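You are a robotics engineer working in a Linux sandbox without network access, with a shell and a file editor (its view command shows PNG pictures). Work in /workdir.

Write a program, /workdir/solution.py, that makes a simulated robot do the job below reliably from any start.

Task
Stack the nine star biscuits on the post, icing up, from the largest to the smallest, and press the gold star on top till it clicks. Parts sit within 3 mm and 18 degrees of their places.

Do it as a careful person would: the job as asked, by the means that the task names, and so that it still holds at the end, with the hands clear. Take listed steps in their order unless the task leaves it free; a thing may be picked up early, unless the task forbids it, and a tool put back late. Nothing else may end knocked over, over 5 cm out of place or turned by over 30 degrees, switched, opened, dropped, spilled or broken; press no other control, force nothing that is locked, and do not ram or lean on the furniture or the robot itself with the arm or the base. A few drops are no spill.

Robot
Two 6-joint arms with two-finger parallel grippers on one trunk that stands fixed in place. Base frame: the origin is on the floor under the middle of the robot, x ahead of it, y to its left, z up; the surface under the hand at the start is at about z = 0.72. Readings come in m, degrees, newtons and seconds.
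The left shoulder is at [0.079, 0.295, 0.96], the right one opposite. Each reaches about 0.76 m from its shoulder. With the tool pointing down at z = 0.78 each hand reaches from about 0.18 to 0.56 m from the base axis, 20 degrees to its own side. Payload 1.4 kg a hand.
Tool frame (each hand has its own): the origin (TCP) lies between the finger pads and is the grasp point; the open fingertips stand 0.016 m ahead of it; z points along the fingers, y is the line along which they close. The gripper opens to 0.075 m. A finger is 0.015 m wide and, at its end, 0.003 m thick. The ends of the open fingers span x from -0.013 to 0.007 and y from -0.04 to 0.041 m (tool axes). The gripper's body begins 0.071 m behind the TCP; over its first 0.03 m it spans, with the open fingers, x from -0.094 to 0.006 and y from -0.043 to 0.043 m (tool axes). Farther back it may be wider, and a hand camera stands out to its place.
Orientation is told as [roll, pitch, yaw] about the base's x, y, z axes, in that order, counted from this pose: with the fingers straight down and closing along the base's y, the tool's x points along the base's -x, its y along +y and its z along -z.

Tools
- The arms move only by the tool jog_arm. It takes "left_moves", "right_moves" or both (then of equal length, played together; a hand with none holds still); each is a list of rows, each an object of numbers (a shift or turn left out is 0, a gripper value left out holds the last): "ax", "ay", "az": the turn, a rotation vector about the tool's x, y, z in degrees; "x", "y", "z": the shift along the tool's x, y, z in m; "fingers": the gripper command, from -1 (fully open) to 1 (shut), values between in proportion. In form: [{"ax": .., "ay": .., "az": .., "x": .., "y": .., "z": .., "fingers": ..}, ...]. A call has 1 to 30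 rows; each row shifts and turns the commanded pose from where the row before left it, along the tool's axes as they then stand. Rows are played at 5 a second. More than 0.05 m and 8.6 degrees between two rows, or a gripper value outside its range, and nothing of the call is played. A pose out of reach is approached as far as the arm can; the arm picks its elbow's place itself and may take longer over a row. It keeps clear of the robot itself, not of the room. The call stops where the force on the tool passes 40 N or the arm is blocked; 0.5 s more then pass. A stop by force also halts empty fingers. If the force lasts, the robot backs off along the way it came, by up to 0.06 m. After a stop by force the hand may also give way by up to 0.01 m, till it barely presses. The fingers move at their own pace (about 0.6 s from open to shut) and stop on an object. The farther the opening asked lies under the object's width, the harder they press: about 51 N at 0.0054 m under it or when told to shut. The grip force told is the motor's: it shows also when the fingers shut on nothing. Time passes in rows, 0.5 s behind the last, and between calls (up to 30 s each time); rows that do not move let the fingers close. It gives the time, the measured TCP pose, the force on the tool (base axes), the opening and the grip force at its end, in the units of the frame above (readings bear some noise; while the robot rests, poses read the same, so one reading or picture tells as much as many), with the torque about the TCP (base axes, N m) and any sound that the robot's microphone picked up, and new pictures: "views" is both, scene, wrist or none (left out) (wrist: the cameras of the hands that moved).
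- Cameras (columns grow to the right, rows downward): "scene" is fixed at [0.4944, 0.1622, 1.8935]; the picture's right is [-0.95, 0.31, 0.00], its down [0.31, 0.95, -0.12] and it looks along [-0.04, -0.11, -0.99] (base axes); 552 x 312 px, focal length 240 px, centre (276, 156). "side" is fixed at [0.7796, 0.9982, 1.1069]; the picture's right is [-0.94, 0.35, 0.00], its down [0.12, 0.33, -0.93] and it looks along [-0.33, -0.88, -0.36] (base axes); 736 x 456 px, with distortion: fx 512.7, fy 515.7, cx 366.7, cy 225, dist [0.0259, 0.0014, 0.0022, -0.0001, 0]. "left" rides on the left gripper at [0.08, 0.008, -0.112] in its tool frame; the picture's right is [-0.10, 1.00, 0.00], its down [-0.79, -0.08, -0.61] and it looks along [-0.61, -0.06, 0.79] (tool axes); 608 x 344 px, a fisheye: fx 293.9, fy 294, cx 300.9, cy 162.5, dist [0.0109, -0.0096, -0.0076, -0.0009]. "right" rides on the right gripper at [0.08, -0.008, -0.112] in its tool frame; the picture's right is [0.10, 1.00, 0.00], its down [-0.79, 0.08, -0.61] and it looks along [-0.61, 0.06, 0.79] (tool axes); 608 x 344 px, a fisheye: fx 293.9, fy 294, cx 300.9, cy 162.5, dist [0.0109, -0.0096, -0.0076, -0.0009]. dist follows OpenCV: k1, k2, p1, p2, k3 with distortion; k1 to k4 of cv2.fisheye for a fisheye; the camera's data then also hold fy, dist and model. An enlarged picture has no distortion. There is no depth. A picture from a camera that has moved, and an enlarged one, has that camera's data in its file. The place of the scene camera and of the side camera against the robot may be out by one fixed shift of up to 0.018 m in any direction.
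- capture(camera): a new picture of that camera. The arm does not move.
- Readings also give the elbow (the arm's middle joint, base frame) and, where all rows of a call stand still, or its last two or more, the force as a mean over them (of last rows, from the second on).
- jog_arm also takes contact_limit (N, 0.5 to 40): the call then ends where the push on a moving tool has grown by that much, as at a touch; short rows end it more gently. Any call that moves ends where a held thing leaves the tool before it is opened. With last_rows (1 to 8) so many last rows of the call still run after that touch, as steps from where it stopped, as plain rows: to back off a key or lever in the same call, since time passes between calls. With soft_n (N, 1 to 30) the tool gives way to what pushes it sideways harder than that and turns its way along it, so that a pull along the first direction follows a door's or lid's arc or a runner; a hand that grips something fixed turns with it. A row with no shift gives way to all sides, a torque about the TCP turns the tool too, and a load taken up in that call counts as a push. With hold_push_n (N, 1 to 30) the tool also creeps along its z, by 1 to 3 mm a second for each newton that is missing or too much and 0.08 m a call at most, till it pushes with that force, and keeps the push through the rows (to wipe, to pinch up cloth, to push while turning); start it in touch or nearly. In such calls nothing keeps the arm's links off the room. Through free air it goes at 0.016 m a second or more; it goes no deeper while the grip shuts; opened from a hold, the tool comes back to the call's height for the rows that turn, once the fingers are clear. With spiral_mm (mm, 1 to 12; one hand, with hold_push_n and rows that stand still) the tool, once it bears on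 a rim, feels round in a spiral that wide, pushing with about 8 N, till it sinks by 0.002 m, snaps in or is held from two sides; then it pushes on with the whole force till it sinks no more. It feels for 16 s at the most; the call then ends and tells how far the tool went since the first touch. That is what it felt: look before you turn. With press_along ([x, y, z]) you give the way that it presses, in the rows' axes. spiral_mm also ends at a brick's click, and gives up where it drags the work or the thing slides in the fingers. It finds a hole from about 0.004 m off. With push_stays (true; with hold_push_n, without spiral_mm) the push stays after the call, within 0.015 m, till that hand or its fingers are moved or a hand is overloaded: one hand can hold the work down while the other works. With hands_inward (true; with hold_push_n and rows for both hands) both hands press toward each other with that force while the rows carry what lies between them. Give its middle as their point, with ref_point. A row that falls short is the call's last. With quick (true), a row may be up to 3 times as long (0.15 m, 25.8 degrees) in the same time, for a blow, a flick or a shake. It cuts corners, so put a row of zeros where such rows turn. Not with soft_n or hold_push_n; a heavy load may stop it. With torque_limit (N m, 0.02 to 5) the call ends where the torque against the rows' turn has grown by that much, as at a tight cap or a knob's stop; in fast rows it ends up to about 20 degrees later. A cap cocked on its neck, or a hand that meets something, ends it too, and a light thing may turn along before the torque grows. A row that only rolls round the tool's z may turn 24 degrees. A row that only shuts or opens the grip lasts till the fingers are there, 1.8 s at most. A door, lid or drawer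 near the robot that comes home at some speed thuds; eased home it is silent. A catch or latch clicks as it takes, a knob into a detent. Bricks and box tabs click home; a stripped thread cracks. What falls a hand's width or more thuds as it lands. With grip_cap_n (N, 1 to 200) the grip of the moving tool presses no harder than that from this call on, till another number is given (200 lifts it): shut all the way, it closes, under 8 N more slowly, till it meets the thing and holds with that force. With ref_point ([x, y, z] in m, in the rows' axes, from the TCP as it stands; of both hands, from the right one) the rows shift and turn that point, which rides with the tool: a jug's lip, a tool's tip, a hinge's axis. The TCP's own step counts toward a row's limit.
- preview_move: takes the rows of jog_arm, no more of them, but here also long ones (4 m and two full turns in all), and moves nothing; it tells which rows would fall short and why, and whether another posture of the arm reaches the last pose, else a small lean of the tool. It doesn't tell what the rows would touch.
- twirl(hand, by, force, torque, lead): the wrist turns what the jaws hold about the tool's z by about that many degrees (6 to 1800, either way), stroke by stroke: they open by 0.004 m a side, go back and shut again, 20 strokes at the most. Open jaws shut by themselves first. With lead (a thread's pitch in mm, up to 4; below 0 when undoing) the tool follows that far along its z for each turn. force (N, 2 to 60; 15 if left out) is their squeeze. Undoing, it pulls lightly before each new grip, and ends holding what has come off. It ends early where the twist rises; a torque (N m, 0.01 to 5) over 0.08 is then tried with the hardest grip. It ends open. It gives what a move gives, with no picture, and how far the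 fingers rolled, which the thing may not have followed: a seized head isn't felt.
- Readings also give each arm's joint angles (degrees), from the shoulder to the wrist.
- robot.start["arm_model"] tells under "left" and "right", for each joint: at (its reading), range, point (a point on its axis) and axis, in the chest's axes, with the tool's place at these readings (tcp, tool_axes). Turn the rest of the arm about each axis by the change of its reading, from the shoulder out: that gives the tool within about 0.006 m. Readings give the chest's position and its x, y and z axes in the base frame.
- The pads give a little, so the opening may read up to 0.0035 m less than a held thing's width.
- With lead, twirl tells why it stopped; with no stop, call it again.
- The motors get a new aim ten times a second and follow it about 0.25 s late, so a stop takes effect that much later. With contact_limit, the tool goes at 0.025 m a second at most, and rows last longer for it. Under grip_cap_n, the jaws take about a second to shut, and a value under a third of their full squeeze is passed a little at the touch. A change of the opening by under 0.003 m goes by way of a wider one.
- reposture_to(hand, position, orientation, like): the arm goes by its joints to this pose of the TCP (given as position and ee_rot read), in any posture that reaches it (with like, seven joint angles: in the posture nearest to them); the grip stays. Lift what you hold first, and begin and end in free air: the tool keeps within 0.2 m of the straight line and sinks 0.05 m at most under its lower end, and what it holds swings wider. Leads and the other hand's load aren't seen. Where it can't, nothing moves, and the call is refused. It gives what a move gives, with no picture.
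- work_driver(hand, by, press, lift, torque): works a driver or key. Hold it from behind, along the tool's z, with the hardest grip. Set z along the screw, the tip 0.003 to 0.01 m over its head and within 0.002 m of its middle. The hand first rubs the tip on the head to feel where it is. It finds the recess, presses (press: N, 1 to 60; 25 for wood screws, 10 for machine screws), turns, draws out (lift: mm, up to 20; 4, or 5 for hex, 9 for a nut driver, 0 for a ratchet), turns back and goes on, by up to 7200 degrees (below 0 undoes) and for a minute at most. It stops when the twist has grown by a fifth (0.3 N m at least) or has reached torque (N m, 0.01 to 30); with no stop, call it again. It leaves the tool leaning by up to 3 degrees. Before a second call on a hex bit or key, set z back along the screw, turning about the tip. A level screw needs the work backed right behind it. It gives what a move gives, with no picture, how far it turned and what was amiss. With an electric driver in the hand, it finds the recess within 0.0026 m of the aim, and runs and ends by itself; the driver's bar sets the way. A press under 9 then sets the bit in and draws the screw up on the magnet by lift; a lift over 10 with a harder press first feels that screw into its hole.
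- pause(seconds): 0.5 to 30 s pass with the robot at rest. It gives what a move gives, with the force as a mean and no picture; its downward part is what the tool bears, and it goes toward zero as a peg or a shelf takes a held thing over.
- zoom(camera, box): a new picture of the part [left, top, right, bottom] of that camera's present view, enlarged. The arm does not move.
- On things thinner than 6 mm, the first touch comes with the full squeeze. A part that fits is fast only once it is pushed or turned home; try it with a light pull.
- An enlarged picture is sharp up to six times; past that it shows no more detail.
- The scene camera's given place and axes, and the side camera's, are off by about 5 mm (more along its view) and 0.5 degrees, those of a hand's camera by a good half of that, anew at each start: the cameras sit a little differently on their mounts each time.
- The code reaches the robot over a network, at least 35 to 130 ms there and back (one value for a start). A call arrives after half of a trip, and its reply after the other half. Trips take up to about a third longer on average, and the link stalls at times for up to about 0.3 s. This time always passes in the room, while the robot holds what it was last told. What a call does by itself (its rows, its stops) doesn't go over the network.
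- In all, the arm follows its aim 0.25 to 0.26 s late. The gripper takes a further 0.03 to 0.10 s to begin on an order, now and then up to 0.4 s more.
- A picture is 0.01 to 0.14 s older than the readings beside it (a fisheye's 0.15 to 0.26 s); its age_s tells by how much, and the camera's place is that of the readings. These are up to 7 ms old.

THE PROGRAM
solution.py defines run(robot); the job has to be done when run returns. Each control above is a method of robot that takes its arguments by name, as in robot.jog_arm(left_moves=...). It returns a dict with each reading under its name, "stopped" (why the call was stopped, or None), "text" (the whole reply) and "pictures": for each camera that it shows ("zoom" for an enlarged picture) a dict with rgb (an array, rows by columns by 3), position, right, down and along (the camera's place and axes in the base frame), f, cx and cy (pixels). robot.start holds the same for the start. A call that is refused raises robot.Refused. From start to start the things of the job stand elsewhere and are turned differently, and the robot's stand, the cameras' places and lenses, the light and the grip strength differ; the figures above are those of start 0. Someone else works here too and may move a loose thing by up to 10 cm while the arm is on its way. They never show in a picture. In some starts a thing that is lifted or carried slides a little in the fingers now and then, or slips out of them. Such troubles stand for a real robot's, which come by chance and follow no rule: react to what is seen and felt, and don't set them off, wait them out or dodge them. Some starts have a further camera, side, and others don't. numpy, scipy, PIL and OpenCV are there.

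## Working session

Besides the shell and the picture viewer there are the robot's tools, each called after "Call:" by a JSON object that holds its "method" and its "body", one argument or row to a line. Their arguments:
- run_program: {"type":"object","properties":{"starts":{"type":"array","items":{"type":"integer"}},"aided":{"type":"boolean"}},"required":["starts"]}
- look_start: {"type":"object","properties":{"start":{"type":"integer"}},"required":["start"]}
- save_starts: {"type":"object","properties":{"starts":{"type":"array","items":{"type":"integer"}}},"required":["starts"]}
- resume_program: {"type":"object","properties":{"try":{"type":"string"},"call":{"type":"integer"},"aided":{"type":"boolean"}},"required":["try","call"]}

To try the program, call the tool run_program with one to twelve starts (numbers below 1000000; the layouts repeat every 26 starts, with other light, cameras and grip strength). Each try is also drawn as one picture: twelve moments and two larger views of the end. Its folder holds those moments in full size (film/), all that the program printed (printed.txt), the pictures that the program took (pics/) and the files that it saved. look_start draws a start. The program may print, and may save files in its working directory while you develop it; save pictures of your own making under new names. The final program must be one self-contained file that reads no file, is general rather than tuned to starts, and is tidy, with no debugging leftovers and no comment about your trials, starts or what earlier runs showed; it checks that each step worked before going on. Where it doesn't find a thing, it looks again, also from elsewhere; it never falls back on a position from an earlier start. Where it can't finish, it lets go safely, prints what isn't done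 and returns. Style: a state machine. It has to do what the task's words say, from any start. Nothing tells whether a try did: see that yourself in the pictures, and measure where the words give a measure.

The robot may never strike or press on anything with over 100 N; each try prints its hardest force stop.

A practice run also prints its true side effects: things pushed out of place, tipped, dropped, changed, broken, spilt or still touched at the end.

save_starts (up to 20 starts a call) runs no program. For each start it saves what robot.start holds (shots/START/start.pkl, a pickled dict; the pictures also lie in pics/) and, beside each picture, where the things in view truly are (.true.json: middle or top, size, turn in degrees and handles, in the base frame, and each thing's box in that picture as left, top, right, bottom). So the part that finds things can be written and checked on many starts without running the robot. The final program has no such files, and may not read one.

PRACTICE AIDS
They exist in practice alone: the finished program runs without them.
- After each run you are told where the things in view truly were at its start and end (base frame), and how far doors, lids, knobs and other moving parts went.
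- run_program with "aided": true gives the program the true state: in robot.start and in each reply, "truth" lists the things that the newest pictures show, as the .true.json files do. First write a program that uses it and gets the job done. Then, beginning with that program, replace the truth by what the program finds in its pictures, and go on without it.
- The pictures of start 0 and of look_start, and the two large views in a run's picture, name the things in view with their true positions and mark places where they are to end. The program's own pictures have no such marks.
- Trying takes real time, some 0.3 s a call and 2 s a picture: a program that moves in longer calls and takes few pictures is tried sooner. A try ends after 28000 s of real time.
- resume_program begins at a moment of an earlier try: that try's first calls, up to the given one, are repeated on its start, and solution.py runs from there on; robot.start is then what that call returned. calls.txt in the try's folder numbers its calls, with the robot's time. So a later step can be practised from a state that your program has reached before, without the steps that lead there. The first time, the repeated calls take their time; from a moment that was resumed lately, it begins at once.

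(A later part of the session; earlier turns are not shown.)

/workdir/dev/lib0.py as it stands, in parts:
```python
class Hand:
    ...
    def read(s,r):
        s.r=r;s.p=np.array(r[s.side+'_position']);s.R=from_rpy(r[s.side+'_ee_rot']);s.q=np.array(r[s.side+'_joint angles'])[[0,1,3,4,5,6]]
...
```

```bash
cd /workdir; cat runs/064_*/stress.txt | awk '{c[$1]++; if($(NF-1)==1) {b[$1]++; print "   BROKE",$0}} END{for(k in c) printf "   %s %d/%d\n",k,b[k],c[k]}'; head -40 runs/064_start129/stress.txt
```

```text
   BROKE steps7 7 42 -1.3 -0.2 -0.5 4.0/1/3.1! 8.0/1/-1.3! 10.9/1/-2.8! 1 0
   BROKE fast 5 42 -0.9 0.2 -1.4 6.1/1/20.0! 11.0/1/-2.1! 1 0
   fast 1/111
   steps7 1/96
   steps 0/114
steps7 8 42 2.0 -0.7 -0.5 4.0/1/1.0 6.1/2/0.7 6.5/1/-0.1 0 0
fast 8 42 -0.2 -0.6 -1.6 5.9/1/2.3 6.8/2/0.3 0 0
fast 8 42 -0.1 -0.4 0.0 5.9/1/1.3 6.5/2/0.0 0 0
steps 8 42 -1.6 -0.8 -1.3 4.0/1/0.7 5.7/1/0.6 6.5/2/0.0 0 0
fast 8 42 -1.0 -1.1 -1.0 5.9/1/2.0 6.7/2/0.1 0 0
steps7 8 42 -0.4 0.1 -0.7 4.0/1/0.8 6.1/2/0.7 6.5/1/-0.1 0 0
steps 8 42 -1.0 1.3 -0.6 4.0/1/0.6 5.9/1/0.6 6.5/2/0.0 0 0
fast 8 42 -0.4 0.2 -0.6 5.9/1/1.6 6.5/2/0.1 0 0
steps 8 42 -1.1 0.7 -1.2 4.0/1/0.8 5.7/1/0.6 6.5/2/0.1 0 0
fast 8 42 -0.4 -1.0 -1.1 5.9/1/1.6 6.5/2/0.0 0 0
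fast 8 42 -0.4 -0.8 -1.6 6.1/1/2.8 6.7/2/-0.4 0 0
steps 8 42 1.5 0.1 -1.3 4.0/1/1.9 5.7/1/0.0 6.5/2/0.1 0 0
steps7 8 42 0.7 0.3 -1.1 4.0/1/1.0 5.9/2/0.3 6.3/1/0.1 0 0
fast 8 42 -1.5 -0.3 -1.6 5.9/1/2.0 6.7/2/0.0 0 0
steps 8 42 0.5 0.4 -1.1 4.0/1/1.1 5.7/1/0.5 6.5/2/0.1 0 0
steps 8 42 -0.3 0.5 -1.0 4.0/1/1.0 5.7/1/0.5 6.5/2/0.0 0 0
fast 8 42 -2.2 -0.7 -0.4 6.1/1/2.7 6.8/2/0.0 0 0
fast 8 42 1.0 0.1 -1.4 5.9/1/2.0 6.5/2/0.0 0 0
steps 8 42 0.8 -0.2 -0.9 4.0/1/1.2 5.7/1/0.6 6.5/2/0.1 0 0
steps 8 42 -0.9 -0.6 -0.8 4.0/1/1.1 5.7/1/0.8 6.5/2/0.0 0 0
fast 8 42 -0.3 -0.6 -1.7 6.1/1/2.6 6.8/2/-0.1 0 0
steps 8 42 0.1 0.7 -0.9 4.0/1/1.6 5.7/1/0.2 6.5/2/0.0 0 0
fast 8 42 -0.8 -0.2 -0.9 5.9/1/1.5 6.5/2/0.0 0 0
fast 8 42 -1.3 -0.4 -0.8 5.9/1/1.4 6.7/2/-0.1 0 0
fast 8 42 -0.1 0.7 -1.0 5.9/1/1.8 6.7/2/-0.1 0 0
fast 8 42 -1.0 -0.3 -1.2 5.9/1/2.0 6.5/2/-0.1 0 0
steps7 8 42 -1.4 -0.2 -0.1 4.0/1/0.2 6.3/1/0.7 6.5/1/0.1 0 0
steps7 8 42 -1.7 1.3 -0.8 4.0/1/1.0 5.9/2/0.2 6.5/2/0.1 0 0
fast 8 42 -0.8 -0.5 -1.6 5.9/1/2.4 6.7/2/-0.2 0 0
steps7 8 42 -1.6 0.3 -1.0 4.0/1/1.1 6.1/2/1.0 6.5/1/-0.2 0 0
fast 8 42 -1.0 0.7 -1.2 6.1/1/2.2 6.7/2/-0.1 0 0
fast 7 42 0.9 1.0 -0.8 6.1/1/2.7 6.7/2/-0.1 0 0
steps7 7 42 -1.5 -0.5 -1.5 3.8/1/1.8 6.1/2/0.5 6.5/1/-0.1 0 0
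steps7 7 42 -0.0 -1.0 -1.2 4.0/1/2.1 6.1/2/0.0 6.5/1/0.1 0 0
steps 7 42 0.4 -0.6 -0.5 4.0/1/1.0 5.9/1/0.6 6.5/2/0.0 0 0
fast 7 42 0.2 0.4 -1.9 5.9/1/1.9 6.5/2/0.1 0 0
steps 7 42 -1.4 -1.8 -1.5 4.0/1/1.2 5.7/1/0.5 6.5/2/0.2 0 0
steps 7 42 -1.7 0.2 -0.7 4.0/1/1.2 5.7/1/0.3 6.5/2/-0.1 0 0
steps7 7 42 0.8 -0.4 -1.3 4.0/1/1.7 6.1/2/0.1 6.5/1/0.0 0 0
fast 7 42 -2.3 -1.2 -1.8 6.1/1/2.6 6.7/2/-0.1 0 0
```

```bash
cd /workdir && ls src dev && cat dev/build.sh && dev/build.sh && wc -l solution.py && python -c "import ast;ast.parse(open('solution.py').read())" && grep -n "def set_opening" -A32 solution.py && grep -n "def pick" -A110 solution.py
```

```text
dev:
base.py
build.sh
cal.py
cal1.py
cal2.py
cal3.py
e1.py
e10.py
e11.py
e2.py
e3.py
e4.py
e5.py
e6.py
e7.py
e8.py
e9.py
geo1.py
kin.py
lib0.py
m.png
m1.png
m2.png
mont.py
showlog.py
summ.py
wrap.py
x1.py
x2.py
x3.py
x4.py
x5.py
x6.py
x7.py
x8.py
x9.py
x_stuck.py

src:
a_head.py
b_parts.py
c_vision.py
d_arm.py
e_see.py
f_table.py
g_grips.py
h_job.py
#!/bin/bash
# build.sh [extra files]: joins the sources (and any dev extras) into solution.py
cd /workdir; cat src/[a-z]_*.py "$@" > solution.py; python3 -c "import ast;ast.parse(open('/workdir/solution.py').read())"
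1615 solution.py
689:    def set_opening(self, opening):
690-        """Moves the fingers and waits till they are there, or rest against something."""
691-        rows = [{"fingers": float(np.clip(1 - 2 * opening / FULL_OPENING, -1, 1))}, {}]
692-        for _ in range(5):
693-            last = self.opening
694-            self.play(rows)
695-            late = opening > self.opening and self.squeeze > 5
696-            if not late and (abs(self.opening - opening) < 0.001 or abs(self.opening - last) < 0.0005):
697-                break
698-            rows = [{}]
699-
700-    def park(self):
701-        """Goes out of the other arm's way and out of the overhead camera's view of the table."""
702-        if not self.parked:
703-            self.travel(hand_pose(np.array([0.10, 0.55 * self.sign, 0.97]), 80 * self.sign, 20))
704-            self.parked = True
705-
706-    def look(self, point, radius):
707-        """An enlarged picture of a ball round a point, from the hand's camera."""
708-        camera = self.pose @ self.mount
709-        wide = View(self.lens, camera)
710-        half = np.clip(wide.f * np.arctan(radius / length(point - camera.p)), 45, wide.size.min() / 2)
711-        box = wide.box(wide.project(point)[0], half)
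712-        return View(self.robot.zoom(camera=self.side, box=box)["pictures"]["zoom"], camera)
713-
714-    def fingers_in(self, view):
715-        return hulls_of(view, self.pose, finger_shape(self.opening))
716-
717-    def level_by(self, seen, height=0.0):
718-        """Takes a thing that stands level at a height over the table as the measure of the readings; gives its pose anew."""
719-        in_tool = self.pose.inverse() @ seen
720-        self.skew = aligning(seen.rot[:, 2]) @ self.skew
721-        self.floor = (self.pose @ in_tool).p[2] - height
1381:    def pick(self):
1382-        """Puts the shut fingertips in the hole, which spares the brittle points, and spreads them by steps."""
1383-        arm, way = self.arm, self.way
1384-        slant = max(0, way.lean - FIRM_LEAN)
1385-        arm.set_opening(0.0)
1386-        for rise in (0.03, 0.019) if slant else (0.016,):
1387-            arm.reach(before(in_hole(self.part.pose, way), way, 0.0, rise), 0.05 if slant else 0.1, 0.003, 1)
1388-            self.see_biscuit(0.01)
1389-        grip = in_hole(self.part.pose, way)
1390-        arm.reach(before(grip, way, -0.0003 * slant, 0.0), 0.03, 0.0009, 5)
1391-        if slant:
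1392-            arm.follow([arm.aim.shifted(-UP * 0.0012 * slant)])
1393-        for opening in (0.0032, 0.0064, HOLE_SPREAD):
1394-            arm.set_opening(opening)
1395-        if not self.holding():
1396-            self.let_go()
1397-            raise Trouble(f"the fingertips missed the hole of {self.name}")
1398-        self.held = grip.inverse() @ Pose.flat(self.part.pose.p - UP * 0.001, way.azimuth + hole_turn(self.table.count))
1399-        self.origin, self.released = (way, grip), False
1400-        arm.slide(before(arm.pose, way, 0.005, 0.025), 0.06, 0)
1401-        return self.carry
1402-
1403-    def holding(self):
1404-        """Whether the fingers' opening is that of the grip on the part."""
1405-        return 0.003 < self.arm.opening < 0.011 if self.at_star else 0.004 < self.arm.opening < HOLE_SPREAD - 0.0018
1406-
1407-    def let_go(self):
1408-        self.held = None
1409-        self.arm.set_opening(STAR_OPENING if self.at_star else 0.002)
1410-
1411-    def hand_for(self, height):
1412-        """The hand's pose that holds the part level on the post's axis, a biscuit with its hole turned to suit."""
1413-        yaw = (hand_pose(np.zeros(3), self.way.azimuth, self.way.lean, self.way.roll) @ self.held).yaw
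1414-        if not self.at_star:
1415-            yaw += wrap((self.table.stand @ seat(self.table.count)).yaw - yaw, 60)
1416-        return Pose.flat(self.table.stand.p + UP * height, yaw) @ self.held.inverse()
1417-
1418-    def see_held(self, view):
1419-        """Finds how the part sits in the hand now; gives the outlines of both."""
1420-        arm, rank = self.arm, self.table.count
1421-        if not self.holding():
1422-            raise Trouble(f"{self.name} slipped from the fingers")
1423-        fingers, guess = arm.fingers_in(view), arm.pose @ self.held
1424-        if self.at_star:
1425-            seen = find_held_star(view, arm.pose, guess, self.way.roll, fingers)
1426-        else:
1427-            seen = find_held_biscuit(view, rank, guess, fingers)
1428-        if seen is not None:
1429-            self.held = arm.pose.inverse() @ seen
1430-        return fingers + hulls_of(view, arm.pose @ self.held, STAR_SHAPE if self.at_star else biscuit_shape(rank))
1431-
1432-    def carry(self):
1433-        """Brings the part to where the hand's camera sees it together with the stand."""
1434-        arm, table, expected = self.arm, self.table, self.table.stand
1435-        _, self.way = way_to_pin(table, self.way) if self.at_star else way_to_post(table, arm, self.way.lean)
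1436-        arm.travel(self.lookout(), 0.16)
1437-        view = self.look_at_stand()
1438-        stand = find_stand(view, table.count, table.stand, 0.05, self.see_held(view))
1439-        if stand is None:
1440-            raise Trouble("the stand is not where it was seen")
1441-        table.stand = arm.level_by(stand)
1442-        if apart(table.stand, expected) > 0.035 and self.tries < TRIES:
1443-            self.tries += 1
1444-            return self.carry
1445-        return self.crown if self.at_star else self.thread
1446-
1447-    def thread(self):
1448-        """Lowers the hole over the pin and lets the biscuit slide down the post."""
1449-        arm, table = self.arm, self.table
1450-        arm.slide(self.hand_for(POST_TOP + THICK + 0.01 + 0.6 * tip_radius(table.count)), rest=2)
1451-        view = arm.look(table.stand(UP * (POST_TOP + 0.015)), 0.065)
1452-        stand = find_pin(view, table.count, table.stand, self.see_held(view))
1453-        if stand is None:
1454-            raise Trouble("the pin is not under the biscuit")
1455-        table.stand = Pose.flat(stand(UP * POST_TOP) - UP * POST_TOP, stand.yaw)
1456-        for _ in range(4):
1457-            arm.reach(self.hand_for(POST_TOP + THICK + 0.003), 0.06, 0.001, 4)
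1458-            view = arm.look(table.stand(UP * (POST_TOP - 0.005)), 0.06)
1459-            aside = post_aside(view, table.count, table.stand, self.see_held(view))
1460-            if aside is None:
1461-                raise Trouble("the post is not under the biscuit")
1462-            table.stand = table.stand.shifted(aside)
1463-            if apart(arm.pose @ self.held, table.stand) < 0.0018:
1464-                break
1465-        if arm.reach(self.hand_for(POST_TOP + 0.0055), 0.025, 0.0012, 5) > 0.003 or not self.holding():
1466-            raise Trouble("the hole did not go over the pin")
1467-        self.let_go()
1468-        self.released = True
1469-        return self.check
1470-
1471-    def check(self):
1472-        """Makes sure that the biscuit lies on the stack."""
1473-        arm, table = self.arm, self.table
1474-        arm.travel(self.lookout())
1475-        view = self.look_at_stand()
1476-        stand = find_stand(view, table.count + 1, table.stand, 0.015, arm.fingers_in(view))
1477-        stand = stand and arm.level_by(stand)
1478-        if stand is None or abs(stand.p[2] - table.stand.p[2]) > 0.006 or abs(wrap(stand.yaw - table.stand.yaw, 60)) > 24:
1479-            raise Trouble(f"{self.name} does not lie on the stack")
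1480-        table.stand = stand
1481-        self.count_in()
1482-        return self.choose
1483-
1484-    def count_in(self):
1485-        table = self.table
1486-        table.count, table.biscuits = table.count + 1, [patch for patch in table.biscuits if patch is not self.part]
1487-        table.shunned, self.released, self.tries, self.pulls, self.losses = [], False, 0, 0, 0
1488-
1489-    # The gold star
1490-
1491-    def see_star(self, reach, turns=(0,)):
--
1505:    def pick_star(self):
1506-        """Takes the gold star by the flat sides of its plate."""
1507-        arm, way = self.arm, self.way
1508-        arm.reach(before(on_star(self.part.pose, way), way, 0.005, 0.008), 0.08, 0.003, 1)
1509-        self.see_star(0.01, (0, -10, 10))
1510-        if arm.reach(on_star(self.part.pose, way), 0.04, 0.001, 8) > 0.004:
1511-            raise Trouble("the fingers did not get to the gold star")
1512-        hand = arm.pose
1513-        arm.set_opening(0.012)
1514-        arm.set_opening(0.0)
1515-        if not self.holding():
1516-            self.let_go()
1517-            raise Trouble("the fingers did not take the gold star flat")
1518-        self.held, self.origin, self.released = between_pads(self.part.pose, hand), (way, hand), False
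1519-        arm.slide(before(arm.pose, way, 0.01, 0.03), 0.06, 0)
1520-        return self.carry
1521-
1522-    def crown(self):
1523-        """Brings the gold star's socket right over the pin."""
1524-        arm, table = self.arm, self.table
1525-        arm.slide(self.hand_for(POST_TOP + 0.025), rest=2)
1526-        for _ in range(6):
1527-            view = arm.look(table.stand(UP * POST_TOP), 0.045)
1528-            hidden = self.see_held(view)
1529-            stand = find_stand(view, COUNT, table.stand, 0.01, hidden) or find_pin(view, COUNT, table.stand, hidden)
1530-            if stand is None:
1531-                raise Trouble("the pin is not under the gold star")
1532-            table.stand = arm.level_by(stand @ Pose(UP * POST_TOP), POST_TOP) @ Pose(-UP * POST_TOP)
1533-            off = (arm.pose @ self.held).p - table.stand(UP * (POST_TOP + 0.005))
1534-            if length(off[:2]) < 0.001 and abs(off[2]) < 0.004:
1535-                break
1536-            arm.reach(self.hand_for(POST_TOP + 0.005), 0.04, 0.0006, 4, self.held.p)
1537-        return self.press
1538-
1539-    def press(self):
1540-        """Presses the gold star down in small steps till it clicks."""
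1541-        arm, table = self.arm, self.table
1542-        arm.heard, lag = "", arm.aim.p[2] - arm.reading.p[2]
1543-        while not any(sound in arm.heard for sound in ("snap", "click")):
1544-            height = (arm.pose @ self.held).p[2] - table.stand.p[2]
1545-            pressed = lag - (arm.aim.p[2] - arm.reading.p[2])
1546-            if pressed > (0.025 if height > POST_TOP - 0.004 else 0.06) or height < STAR_SEAT - 0.012 or not self.holding():
1547-                raise Trouble("the gold star did not click")
1548-            if arm.slide(self.hand_for(height - 0.003), 0.03):
1549-                raise Trouble("the gold star did not go over the pin")
1550-        arm.slide(self.hand_for(STAR_SEAT - 0.003), 0.03)
1551-        arm.relax()
1552-        self.let_go()
1553-        self.released = True
1554-        arm.slide(before(arm.pose, self.way, 0.03, 0.03), 0.06, 0)
1555-        return self.verify
1556-
1557-    def verify(self):
1558-        """Makes sure that the gold star stands on the post by itself."""
1559-        arm, table = self.arm, self.table
1560-        self.way = self.way._replace(lean=min(self.way.lean, 45))
1561-        arm.travel(self.lookout())
1562-        view = arm.look(table.stand(UP * POST_TOP), 0.05)
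1563-        seated = Pose.flat(table.stand(UP * STAR_SEAT), self.way.azimuth)
1564-        star = find_star(view, seated, 0.01, arm.fingers_in(view), range(0, 180, 30))
1565-        if star is None or star.tilt > 12 or apart(star, seated) > 0.012 or abs(star.p[2] - seated.p[2]) > 0.007:
1566-            raise Trouble("the gold star does not show on the post")
1567-        print("The nine biscuits are stacked and the gold star has clicked.")
1568-        return self.leave
1569-
1570-    # Setbacks and the end
1571-
1572-    def back_off(self):
1573-        """Lifts the hand straight up, with the part if it still holds it and else with nothing."""
1574-        arm = self.arm
1575-        if not arm.parked:
1576-            arm.relax()
1577-            if self.held and not self.holding():
1578-                self.losses += self.way.lean <= FIRM_LEAN
1579-                self.let_go()
1580-            if arm.pose.p[2] < TRAVEL_HEIGHT - 0.01:
1581-                arm.slide(arm.pose.shifted(UP * 0.03), 0.05)
1582-
1583-    def recover(self):
1584-        self.table.shunned.append(self.way)
1585-        self.back_off()
1586-        if self.losses >= LOSSES:
1587-            return self.give_up
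1588-        return self.relocate if self.held else self.survey
1589-
1590-    def relocate(self):
1591-        """Holds the part aside, over the table, while the overhead camera finds the stand again."""
1592-        arm, table = self.arm, self.table
1593-        arm.travel(hand_pose(np.array([0.44, 0.45 * arm.sign, 0.94]), 22 * arm.sign, self.way.lean), 0.16)
1594-        table.survey(self.robot, parts=False)
1595-        return self.carry
1596-
1597-    def give_up(self):
1598-        """Says what is left to do and puts back what the hand holds."""
1599-        stacked = self.table.count
1600-        print(f"Not done: {stacked} of {COUNT} biscuits are stacked, and the gold star was not seen clicked on the post.")
1601-        self.back_off()
1602-        if self.held:
1603-            self.way, hand = self.origin
1604-            self.arm.travel(before(hand, self.way, 0.0, 0.04), 0.16)
1605-            self.arm.reach(hand.shifted(UP * 0.001), 0.03, 0.002, 4)
1606-            self.let_go()
1607-        return self.leave
1608-
1609-    def leave(self):
1610-        for arm in self.arms:
1611-            arm.park()
1612-
1613-
1614-def run(robot):
1615-    Job(robot).run()
```

Call:
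{"method": "run_program", "body": {
  "starts": [131,132,133,134,135,136,137,138,139,140,141,142],
  "aided": false
}}

```text
start 131: the program ran to its end; ended at 445 s after 327 calls; force stops 0; side effects: none; picture: runs/065_start131/film.png
truly, at the start (base frame, m): iced star biscuit middle [0.557, -0.151, 0.73], turned -72.0 degrees; iced star biscuit middle [0.325, 0.44, 0.73], turned -9.0 degrees; iced star biscuit middle [0.482, 0.269, 0.73], turned -49.0 degrees; iced star biscuit middle [0.561, -0.319, 0.73], turned 8.0 degrees; iced star biscuit middle [0.239, -0.338, 0.726], turned 147.0 degrees; iced star biscuit middle [0.359, 0.312, 0.73], turned -45.0 degrees; iced star biscuit middle [0.446, 0.391, 0.73], turned -42.0 degrees; iced star biscuit middle [0.456, -0.241, 0.73], turned -69.0 degrees; iced star biscuit middle [0.567, -0.015, 0.726], turned 95.0 degrees; gold star finial middle [0.723, -0.191, 0.743], turned -172.0 degrees; biscuit tree stand middle [0.47, 0.03, 0.79], turned -90.0 degrees; baking sheet middle [0.406, 0.344, 0.724], turned -68.0 degrees; baking sheet middle [0.518, -0.265, 0.724], turned -91.0 degrees; cake pillar middle [0.445, -0.895, 0.794], turned -90.0 degrees
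truly, at the end (base frame, m): iced star biscuit middle [0.47, 0.03, 0.742], turned -30.0 degrees; iced star biscuit middle [0.47, 0.03, 0.754], turned -90.0 degrees; iced star biscuit middle [0.47, 0.03, 0.766], turned -90.0 degrees; iced star biscuit middle [0.47, 0.03, 0.778], turned 32.0 degrees; iced star biscuit middle [0.47, 0.03, 0.79], turned -155.0 degrees; iced star biscuit middle [0.47, 0.03, 0.802], turned -91.0 degrees; iced star biscuit middle [0.47, 0.03, 0.814], turned -90.0 degrees; iced star biscuit middle [0.47, 0.03, 0.826], turned -29.0 degrees; iced star biscuit middle [0.47, 0.03, 0.838], turned 88.0 degrees; gold star finial middle [0.47, 0.03, 0.871], turned -142.0 degrees; baking sheet middle [0.406, 0.344, 0.724], turned -68.0 degrees
The nine biscuits are stacked and the gold star has clicked.

start 132: the program ran to its end; ended at 657 s after 452 calls; force stops 0; side effects: none; picture: runs/065_start132/film.png
truly, at the start (base frame, m): iced star biscuit middle [0.673, -0.073, 0.726], turned -47.0 degrees; iced star biscuit middle [0.545, 0.36, 0.73], turned -32.0 degrees; iced star biscuit middle [0.548, 0.108, 0.73], turned 163.0 degrees; iced star biscuit middle [0.767, -0.49, 0.726], turned -10.0 degrees; iced star biscuit middle [0.289, -0.311, 0.726], turned -123.0 degrees; iced star biscuit middle [0.319, 0.024, 0.726], turned -96.0 degrees; iced star biscuit middle [0.591, 0.225, 0.73], turned 102.0 degrees; iced star biscuit middle [0.518, -0.222, 0.73], turned -109.0 degrees; iced star biscuit middle [0.399, 0.158, 0.726], turned 34.0 degrees; gold star finial middle [0.535, -0.448, 0.747], turned -31.0 degrees; baking sheet middle [0.594, -0.357, 0.724], turned -83.0 degrees; baking sheet middle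 [0.582, 0.241, 0.724], turned -91.0 degrees; biscuit tree stand middle [0.52, -0.07, 0.79], turned -90.0 degrees
truly, at the end (base frame, m): iced star biscuit middle [0.52, -0.07, 0.742], turned -35.0 degrees; iced star biscuit middle [0.52, -0.07, 0.754], turned -91.0 degrees; iced star biscuit middle [0.52, -0.07, 0.766], turned 150.0 degrees; iced star biscuit middle [0.52, -0.07, 0.778], turned 95.0 degrees; iced star biscuit middle [0.289, -0.311, 0.726], turned -123.0 degrees; iced star biscuit middle [0.319, 0.024, 0.726], turned -96.0 degrees; iced star biscuit middle [0.591, 0.225, 0.73], turned 102.0 degrees; iced star biscuit middle [0.514, -0.22, 0.73], turned -112.0 degrees; iced star biscuit middle [0.399, 0.158, 0.726], turned 34.0 degrees; gold star finial middle [0.521, -0.447, 0.747], turned -33.0 degrees
pick: the fingertips missed the hole of biscuit 4
thread: the hole did not go over the pin
approach: biscuit 4 is not where it was seen
approach: biscuit 4 is not where it was seen
approach: biscuit 4 is not where it was seen
approach: biscuit 4 is not where it was seen
approach: biscuit 4 is not where it was seen
Not done: 3 of 9 biscuits are stacked, and the gold star was not seen clicked on the post.

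start 133: the program ran to its end; ended at 424 s after 315 calls; force stops 0; side effects: none; picture: runs/065_start133/film.png
truly, at the start (base frame, m): iced star biscuit middle [0.556, -0.18, 0.73], turned -70.0 degrees; iced star biscuit middle [0.394, 0.379, 0.73], turned -38.0 degrees; iced star biscuit middle [0.422, 0.134, 0.73], turned 36.0 degrees; iced star biscuit middle [0.568, -0.332, 0.73], turned -43.0 degrees; iced star biscuit middle [0.356, -0.346, 0.726], turned -120.0 degrees; iced star biscuit middle [0.674, 0.022, 0.726], turned 40.0 degrees; iced star biscuit middle [0.475, 0.276, 0.73], turned -71.0 degrees; iced star biscuit middle [0.303, -0.09, 0.726], turned -120.0 degrees; iced star biscuit middle [0.332, 0.219, 0.73], turned -89.0 degrees; gold star finial middle [0.684, -0.49, 0.743], turned 171.0 degrees; biscuit tree stand middle [0.47, -0.02, 0.79], turned -90.0 degrees; baking sheet middle [0.416, 0.256, 0.724], turned -98.0 degrees; baking sheet middle [0.52, -0.295, 0.724], turned -90.0 degrees
truly, at the end (base frame, m): iced star biscuit middle [0.47, -0.02, 0.742], turned -30.0 degrees; iced star biscuit middle [0.47, -0.02, 0.754], turned -91.0 degrees; iced star biscuit middle [0.47, -0.02, 0.766], turned 29.0 degrees; iced star biscuit middle [0.47, -0.02, 0.778], turned -30.0 degrees; iced star biscuit middle [0.47, -0.02, 0.79], turned -90.0 degrees; iced star biscuit middle [0.47, -0.02, 0.802], turned 30.0 degrees; iced star biscuit middle [0.47, -0.02, 0.814], turned -91.0 degrees; iced star biscuit middle [0.47, -0.02, 0.826], turned -90.0 degrees; iced star biscuit middle [0.47, -0.02, 0.838], turned -150.0 degrees; gold star finial middle [0.47, -0.02, 0.871], turned -147.0 degrees
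The nine biscuits are stacked and the gold star has clicked.

start 134: the program ran to its end; ended at 427 s after 294 calls; force stops 0; side effects: none; picture: runs/065_start134/film.png
truly, at the start (base frame, m): iced star biscuit middle [0.594, -0.105, 0.73], turned -67.0 degrees; iced star biscuit middle [0.532, 0.511, 0.73], turned -38.0 degrees; iced star biscuit middle [0.534, 0.254, 0.73], turned 121.0 degrees; iced star biscuit middle [0.615, -0.256, 0.73], turned -39.0 degrees; iced star biscuit middle [0.52, -0.354, 0.73], turned -35.0 degrees; iced star biscuit middle [0.5, 0.383, 0.73], turned -74.0 degrees; iced star biscuit middle [0.653, 0.104, 0.726], turned -135.0 degrees; iced star biscuit middle [0.274, -0.059, 0.726], turned 90.0 degrees; iced star biscuit middle [0.318, 0.14, 0.726], turned -94.0 degrees; gold star finial middle [0.669, -0.365, 0.747], turned -8.0 degrees; biscuit tree stand middle [0.47, 0.08, 0.79], turned -90.0 degrees; baking sheet middle [0.556, 0.388, 0.724], turned -97.0 degrees
truly, at the end (base frame, m): iced star biscuit middle [0.47, 0.08, 0.742], turned -30.0 degrees; iced star biscuit middle [0.47, 0.08, 0.754], turned -93.0 degrees; iced star biscuit middle [0.47, 0.08, 0.766], turned 89.0 degrees; iced star biscuit middle [0.47, 0.08, 0.778], turned -31.0 degrees; iced star biscuit middle [0.47, 0.08, 0.79], turned 30.0 degrees; iced star biscuit middle [0.47, 0.08, 0.802], turned -91.0 degrees; iced star biscuit middle [0.47, 0.08, 0.814], turned -150.0 degrees; iced star biscuit middle [0.47, 0.08, 0.826], turned 152.0 degrees; iced star biscuit middle [0.47, 0.08, 0.838], turned -150.0 degrees; gold star finial middle [0.47, 0.08, 0.871], turned 41.0 degrees
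The nine biscuits are stacked and the gold star has clicked.

start 135: the program ran to its end; ended at 443 s after 319 calls; force stops 0; side effects: none; picture: runs/065_start135/film.png
truly, at the start (base frame, m): iced star biscuit middle [0.529, -0.08, 0.73], turned 139.0 degrees; iced star biscuit middle [0.405, 0.512, 0.73], turned -37.0 degrees; iced star biscuit middle [0.581, 0.309, 0.726], turned 84.0 degrees; iced star biscuit middle [0.283, -0.12, 0.726], turned -43.0 degrees; iced star biscuit middle [0.547, -0.476, 0.726], turned -104.0 degrees; iced star biscuit middle [0.375, 0.383, 0.73], turned -73.0 degrees; iced star biscuit middle [0.489, 0.411, 0.73], turned -70.0 degrees; iced star biscuit middle [0.633, 0.111, 0.726], turned 71.0 degrees; iced star biscuit middle [0.385, 0.292, 0.73], turned 149.0 degrees; gold star finial middle [0.737, -0.005, 0.743], turned -18.0 degrees; biscuit tree stand middle [0.47, 0.08, 0.79], turned -90.0 degrees; baking sheet middle [0.431, 0.389, 0.724], turned -96.0 degrees; baking sheet middle [0.52, -0.195, 0.724], turned -90.0 degrees
truly, at the end (base frame, m): iced star biscuit middle [0.47, 0.08, 0.742], turned 152.0 degrees; iced star biscuit middle [0.47, 0.08, 0.754], turned -90.0 degrees; iced star biscuit middle [0.47, 0.08, 0.766], turned 30.0 degrees; iced star biscuit middle [0.47, 0.08, 0.778], turned 30.0 degrees; iced star biscuit middle [0.47, 0.08, 0.79], turned -32.0 degrees; iced star biscuit middle [0.47, 0.08, 0.802], turned -149.0 degrees; iced star biscuit middle [0.47, 0.08, 0.814], turned -90.0 degrees; iced star biscuit middle [0.47, 0.08, 0.826], turned 90.0 degrees; iced star biscuit middle [0.469, 0.08, 0.838], turned 90.0 degrees; gold star finial middle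 [0.47, 0.08, 0.871], turned -26.0 degrees
The nine biscuits are stacked and the gold star has clicked.

start 136: the program ran to its end; ended at 407 s after 293 calls; force stops 0; side effects: none; picture: runs/065_start136/film.png
truly, at the start (base frame, m): iced star biscuit middle [0.664, 0.036, 0.726], turned -178.0 degrees; iced star biscuit middle [0.441, 0.492, 0.73], turned -32.0 degrees; iced star biscuit middle [0.496, 0.234, 0.73], turned -44.0 degrees; iced star biscuit middle [0.566, -0.13, 0.73], turned 164.0 degrees; iced star biscuit middle [0.289, -0.192, 0.726], turned -52.0 degrees; iced star biscuit middle [0.422, 0.361, 0.73], turned -68.0 degrees; iced star biscuit middle [0.659, 0.153, 0.726], turned 72.0 degrees; iced star biscuit middle [0.551, -0.281, 0.73], turned 168.0 degrees; iced star biscuit middle [0.369, 0.106, 0.726], turned 95.0 degrees; gold star finial middle [0.759, -0.331, 0.743], turned -136.0 degrees; baking sheet middle [0.478, 0.372, 0.724], turned -91.0 degrees; biscuit tree stand middle [0.47, 0.08, 0.79], turned -90.0 degrees; baking sheet middle [0.52, -0.195, 0.724], turned -90.0 degrees; cake pillar middle [0.445, -0.845, 0.794], turned -90.0 degrees; cake pillar middle [0.445, -0.895, 0.794], turned -90.0 degrees
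truly, at the end (base frame, m): iced star biscuit middle [0.47, 0.08, 0.742], turned 149.0 degrees; iced star biscuit middle [0.47, 0.08, 0.754], turned -93.0 degrees; iced star biscuit middle [0.47, 0.08, 0.766], turned -87.0 degrees; iced star biscuit middle [0.47, 0.08, 0.778], turned 151.0 degrees; iced star biscuit middle [0.47, 0.08, 0.79], turned 25.0 degrees; iced star biscuit middle [0.47, 0.08, 0.802], turned -90.0 degrees; iced star biscuit middle [0.47, 0.08, 0.814], turned 90.0 degrees; iced star biscuit middle [0.47, 0.08, 0.826], turned -149.0 degrees; iced star biscuit middle [0.47, 0.08, 0.838], turned 90.0 degrees; gold star finial middle [0.47, 0.08, 0.871], turned -120.0 degrees
The nine biscuits are stacked and the gold star has clicked.

start 137: the program ran to its end; ended at 482 s after 350 calls; force stops 0; side effects: none; picture: runs/065_start137/film.png
truly, at the start (base frame, m): iced star biscuit middle [0.429, -0.07, 0.73], turned -72.0 degrees; iced star biscuit middle [0.483, 0.514, 0.73], turned -30.0 degrees; iced star biscuit middle [0.567, 0.298, 0.73], turned -70.0 degrees; iced star biscuit middle [0.437, -0.223, 0.73], turned -44.0 degrees; iced star biscuit middle [0.335, -0.313, 0.73], turned -39.0 degrees; iced star biscuit middle [0.468, 0.383, 0.73], turned -66.0 degrees; iced star biscuit middle [0.358, 0.307, 0.726], turned 98.0 degrees; iced star biscuit middle [0.599, 0.06, 0.726], turned 55.0 degrees; iced star biscuit middle [0.644, 0.151, 0.726], turned -32.0 degrees; gold star finial middle [0.661, -0.244, 0.743], turned 75.0 degrees; biscuit tree stand middle [0.47, 0.08, 0.79], turned -90.0 degrees; baking sheet middle [0.523, 0.396, 0.724], turned -89.0 degrees; baking sheet middle [0.39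, -0.184, 0.724], turned -92.0 degrees
truly, at the end (base frame, m): iced star biscuit middle [0.47, 0.08, 0.742], turned -32.0 degrees; iced star biscuit middle [0.47, 0.08, 0.754], turned -89.0 degrees; iced star biscuit middle [0.47, 0.08, 0.766], turned -90.0 degrees; iced star biscuit middle [0.47, 0.08, 0.778], turned -29.0 degrees; iced star biscuit middle [0.47, 0.08, 0.79], turned 29.0 degrees; iced star biscuit middle [0.47, 0.08, 0.802], turned -92.0 degrees; iced star biscuit middle [0.47, 0.08, 0.814], turned 91.0 degrees; iced star biscuit middle [0.47, 0.08, 0.826], turned 90.0 degrees; iced star biscuit middle [0.47, 0.08, 0.838], turned -29.0 degrees; gold star finial middle [0.47, 0.08, 0.871], turned 25.0 degrees
pick_star: the fingers did not get to the gold star
The nine biscuits are stacked and the gold star has clicked.

start 138: the program ran to its end; ended at 274 s after 197 calls; force stops 0; side effects: none; picture: runs/065_start138/film.png
truly, at the start (base frame, m): iced star biscuit middle [0.633, -0.053, 0.73], turned 103.0 degrees; iced star biscuit middle [0.534, 0.509, 0.73], turned -160.0 degrees; iced star biscuit middle [0.566, 0.372, 0.73], turned -52.0 degrees; iced star biscuit middle [0.635, -0.216, 0.73], turned -64.0 degrees; iced star biscuit middle [0.508, -0.267, 0.73], turned -59.0 degrees; iced star biscuit middle [0.368, 0.48, 0.731], turned 49.0 degrees; iced star biscuit middle [0.634, 0.178, 0.726], turned -150.0 degrees; iced star biscuit middle [0.492, -0.063, 0.726], turned -40.0 degrees; iced star biscuit middle [0.34, 0.095, 0.726], turned 54.0 degrees; gold star finial middle [0.381, -0.144, 0.743], turned 87.0 degrees; biscuit tree stand middle [0.47, 0.13, 0.79], turned -90.0 degrees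; baking sheet middle [0.493, 0.451, 0.724], turned -71.0 degrees; baking sheet middle [0.603, -0.164, 0.724], turned -111.0 degrees
truly, at the end (base frame, m): iced star biscuit middle [0.47, 0.13, 0.742], turned 91.0 degrees; iced star biscuit middle [0.47, 0.13, 0.754], turned 150.0 degrees; iced star biscuit middle [0.47, 0.13, 0.766], turned -90.0 degrees; iced star biscuit middle [0.47, 0.13, 0.778], turned -28.0 degrees; iced star biscuit middle [0.47, 0.13, 0.79], turned -27.0 degrees; iced star biscuit middle [0.333, 0.468, 0.731], turned 51.0 degrees; iced star biscuit middle [0.634, 0.178, 0.726], turned -150.0 degrees; iced star biscuit middle [0.492, -0.063, 0.726], turned -40.0 degrees; iced star biscuit middle [0.34, 0.095, 0.726], turned 54.0 degrees; gold star finial middle [0.381, -0.144, 0.743], turned 87.0 degrees
carry: biscuit 6 slipped from the fingers
carry: biscuit 6 slipped from the fingers
Not done: 5 of 9 biscuits are stacked, and the gold star was not seen clicked on the post.

start 139: the program ran to its end; ended at 450 s after 321 calls; force stops 0; side effects: none; picture: runs/065_start139/film.png
truly, at the start (base frame, m): iced star biscuit middle [0.556, -0.18, 0.73], turned -70.0 degrees; iced star biscuit middle [0.513, 0.382, 0.73], turned -33.0 degrees; iced star biscuit middle [0.592, 0.129, 0.73], turned 8.0 degrees; iced star biscuit middle [0.73, -0.252, 0.726], turned 148.0 degrees; iced star biscuit middle [0.468, -0.425, 0.73], turned -38.0 degrees; iced star biscuit middle [0.492, 0.252, 0.73], turned -69.0 degrees; iced star biscuit middle [0.361, 0.21, 0.726], turned -36.0 degrees; iced star biscuit middle [0.291, -0.279, 0.726], turned 148.0 degrees; iced star biscuit middle [0.308, -0.012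, 0.726], turned -113.0 degrees; gold star finial middle [0.774, -0.402, 0.743], turned 5.0 degrees; biscuit tree stand middle [0.47, -0.02, 0.79], turned -90.0 degrees; baking sheet middle [0.548, 0.261, 0.724], turned -92.0 degrees; baking sheet middle [0.52, -0.295, 0.724], turned -90.0 degrees
truly, at the end (base frame, m): iced star biscuit middle [0.47, -0.02, 0.742], turned -31.0 degrees; iced star biscuit middle [0.47, -0.02, 0.754], turned -90.0 degrees; iced star biscuit middle [0.47, -0.02, 0.766], turned -30.0 degrees; iced star biscuit middle [0.47, -0.02, 0.778], turned 150.0 degrees; iced star biscuit middle [0.47, -0.02, 0.79], turned -27.0 degrees; iced star biscuit middle [0.47, -0.02, 0.802], turned -89.0 degrees; iced star biscuit middle [0.47, -0.02, 0.814], turned -34.0 degrees; iced star biscuit middle [0.47, -0.02, 0.826], turned -147.0 degrees; iced star biscuit middle [0.47, -0.02, 0.838], turned -89.0 degrees; gold star finial middle [0.47, -0.02, 0.871], turned 35.0 degrees
pick: biscuit 5 is not where it was seen
The nine biscuits are stacked and the gold star has clicked.

start 140: the program ran to its end; ended at 445 s after 330 calls; force stops 0; side effects: none; picture: runs/065_start140/film.png
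truly, at the start (base frame, m): iced star biscuit middle [0.688, 0.025, 0.726], turned -24.0 degrees; iced star biscuit middle [0.481, 0.474, 0.73], turned -31.0 degrees; iced star biscuit middle [0.563, 0.257, 0.73], turned -71.0 degrees; iced star biscuit middle [0.616, -0.154, 0.73], turned -39.0 degrees; iced star biscuit middle [0.508, -0.332, 0.73], turned -39.0 degrees; iced star biscuit middle [0.373, 0.277, 0.726], turned 51.0 degrees; iced star biscuit middle [0.759, 0.224, 0.726], turned -147.0 degrees; iced star biscuit middle [0.503, -0.096, 0.73], turned 154.0 degrees; iced star biscuit middle [0.372, 0.082, 0.726], turned -4.0 degrees; gold star finial middle [0.295, -0.1, 0.743], turned 66.0 degrees; biscuit tree stand middle [0.47, 0.08, 0.79], turned -90.0 degrees; baking sheet middle [0.564, -0.203, 0.724], turned -92.0 degrees; baking sheet middle [0.52, 0.355, 0.724], turned -90.0 degrees
truly, at the end (base frame, m): iced star biscuit middle [0.47, 0.08, 0.742], turned -33.0 degrees; iced star biscuit middle [0.47, 0.08, 0.754], turned -93.0 degrees; iced star biscuit middle [0.47, 0.08, 0.766], turned -90.0 degrees; iced star biscuit middle [0.47, 0.08, 0.778], turned -32.0 degrees; iced star biscuit middle [0.47, 0.08, 0.79], turned -31.0 degrees; iced star biscuit middle [0.47, 0.08, 0.802], turned 34.0 degrees; iced star biscuit middle [0.47, 0.08, 0.814], turned -150.0 degrees; iced star biscuit middle [0.47, 0.08, 0.826], turned 150.0 degrees; iced star biscuit middle [0.47, 0.08, 0.838], turned 30.0 degrees; gold star finial middle [0.47, 0.08, 0.871], turned 152.0 degrees
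The nine biscuits are stacked and the gold star has clicked.

start 141: the program ran to its end; ended at 393 s after 291 calls; force stops 0; side effects: none; picture: runs/065_start141/film.png
truly, at the start (base frame, m): iced star biscuit middle [0.656, 0.125, 0.726], turned -101.0 degrees; iced star biscuit middle [0.488, 0.463, 0.73], turned -125.0 degrees; iced star biscuit middle [0.563, 0.307, 0.73], turned -71.0 degrees; iced star biscuit middle [0.509, -0.287, 0.73], turned 73.0 degrees; iced star biscuit middle [0.307, -0.118, 0.726], turned -106.0 degrees; iced star biscuit middle [0.285, 0.207, 0.726], turned 73.0 degrees; iced star biscuit middle [0.71, 0.262, 0.726], turned -69.0 degrees; iced star biscuit middle [0.573, -0.025, 0.73], turned 38.0 degrees; iced star biscuit middle [0.47, 0.307, 0.73], turned 87.0 degrees; gold star finial middle [0.559, -0.413, 0.743], turned 136.0 degrees; baking sheet middle [0.52, 0.405, 0.724], turned -90.0 degrees; biscuit tree stand middle [0.47, 0.13, 0.79], turned -90.0 degrees; baking sheet middle [0.52, -0.145, 0.724], turned -90.0 degrees; cake pillar middle [0.445, -0.795, 0.794], turned -90.0 degrees; cake pillar middle [0.445, -0.845, 0.794], turned -90.0 degrees
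truly, at the end (base frame, m): iced star biscuit middle [0.47, 0.13, 0.742], turned -88.0 degrees; iced star biscuit middle [0.47, 0.13, 0.754], turned -148.0 degrees; iced star biscuit middle [0.47, 0.13, 0.766], turned -89.0 degrees; iced star biscuit middle [0.47, 0.13, 0.778], turned 92.0 degrees; iced star biscuit middle [0.47, 0.13, 0.79], turned -148.0 degrees; iced star biscuit middle [0.47, 0.13, 0.802], turned 28.0 degrees; iced star biscuit middle [0.47, 0.13, 0.814], turned -91.0 degrees; iced star biscuit middle [0.47, 0.13, 0.826], turned 28.0 degrees; iced star biscuit middle [0.47, 0.13, 0.838], turned 31.0 degrees; gold star finial middle [0.47, 0.13, 0.871], turned -133.0 degrees
The nine biscuits are stacked and the gold star has clicked.

start 142: the program ran to its end; ended at 492 s after 350 calls; force stops 0; side effects: none; picture: runs/065_start142/film.png
truly, at the start (base frame, m): iced star biscuit middle [0.587, -0.16, 0.73], turned -29.0 degrees; iced star biscuit middle [0.415, 0.488, 0.73], turned -40.0 degrees; iced star biscuit middle [0.422, 0.277, 0.73], turned 177.0 degrees; iced star biscuit middle [0.723, -0.325, 0.726], turned 44.0 degrees; iced star biscuit middle [0.551, -0.297, 0.73], turned -23.0 degrees; iced star biscuit middle [0.283, 0.368, 0.726], turned 147.0 degrees; iced star biscuit middle [0.511, 0.387, 0.73], turned -101.0 degrees; iced star biscuit middle [0.368, -0.039, 0.726], turned -68.0 degrees; iced star biscuit middle [0.365, 0.108, 0.726], turned 7.0 degrees; gold star finial middle [0.347, -0.194, 0.743], turned -155.0 degrees; biscuit tree stand middle [0.47, 0.08, 0.79], turned -90.0 degrees; baking sheet middle [0.434, 0.364, 0.724], turned -99.0 degrees; baking sheet middle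 [0.582, -0.202, 0.724], turned -96.0 degrees
truly, at the end (base frame, m): iced star biscuit middle [0.47, 0.08, 0.742], turned -31.0 degrees; iced star biscuit middle [0.47, 0.08, 0.754], turned -90.0 degrees; iced star biscuit middle [0.47, 0.08, 0.766], turned 150.0 degrees; iced star biscuit middle [0.47, 0.08, 0.778], turned 90.0 degrees; iced star biscuit middle [0.47, 0.08, 0.79], turned -29.0 degrees; iced star biscuit middle [0.47, 0.081, 0.802], turned 30.0 degrees; iced star biscuit middle [0.47, 0.08, 0.814], turned -151.0 degrees; iced star biscuit middle [0.47, 0.08, 0.826], turned -30.0 degrees; iced star biscuit middle [0.47, 0.08, 0.838], turned 30.0 degrees; gold star finial middle [0.47, 0.08, 0.871], turned -135.0 degrees
approach: biscuit 5 is not where it was seen
The nine biscuits are stacked and the gold star has clicked.
```

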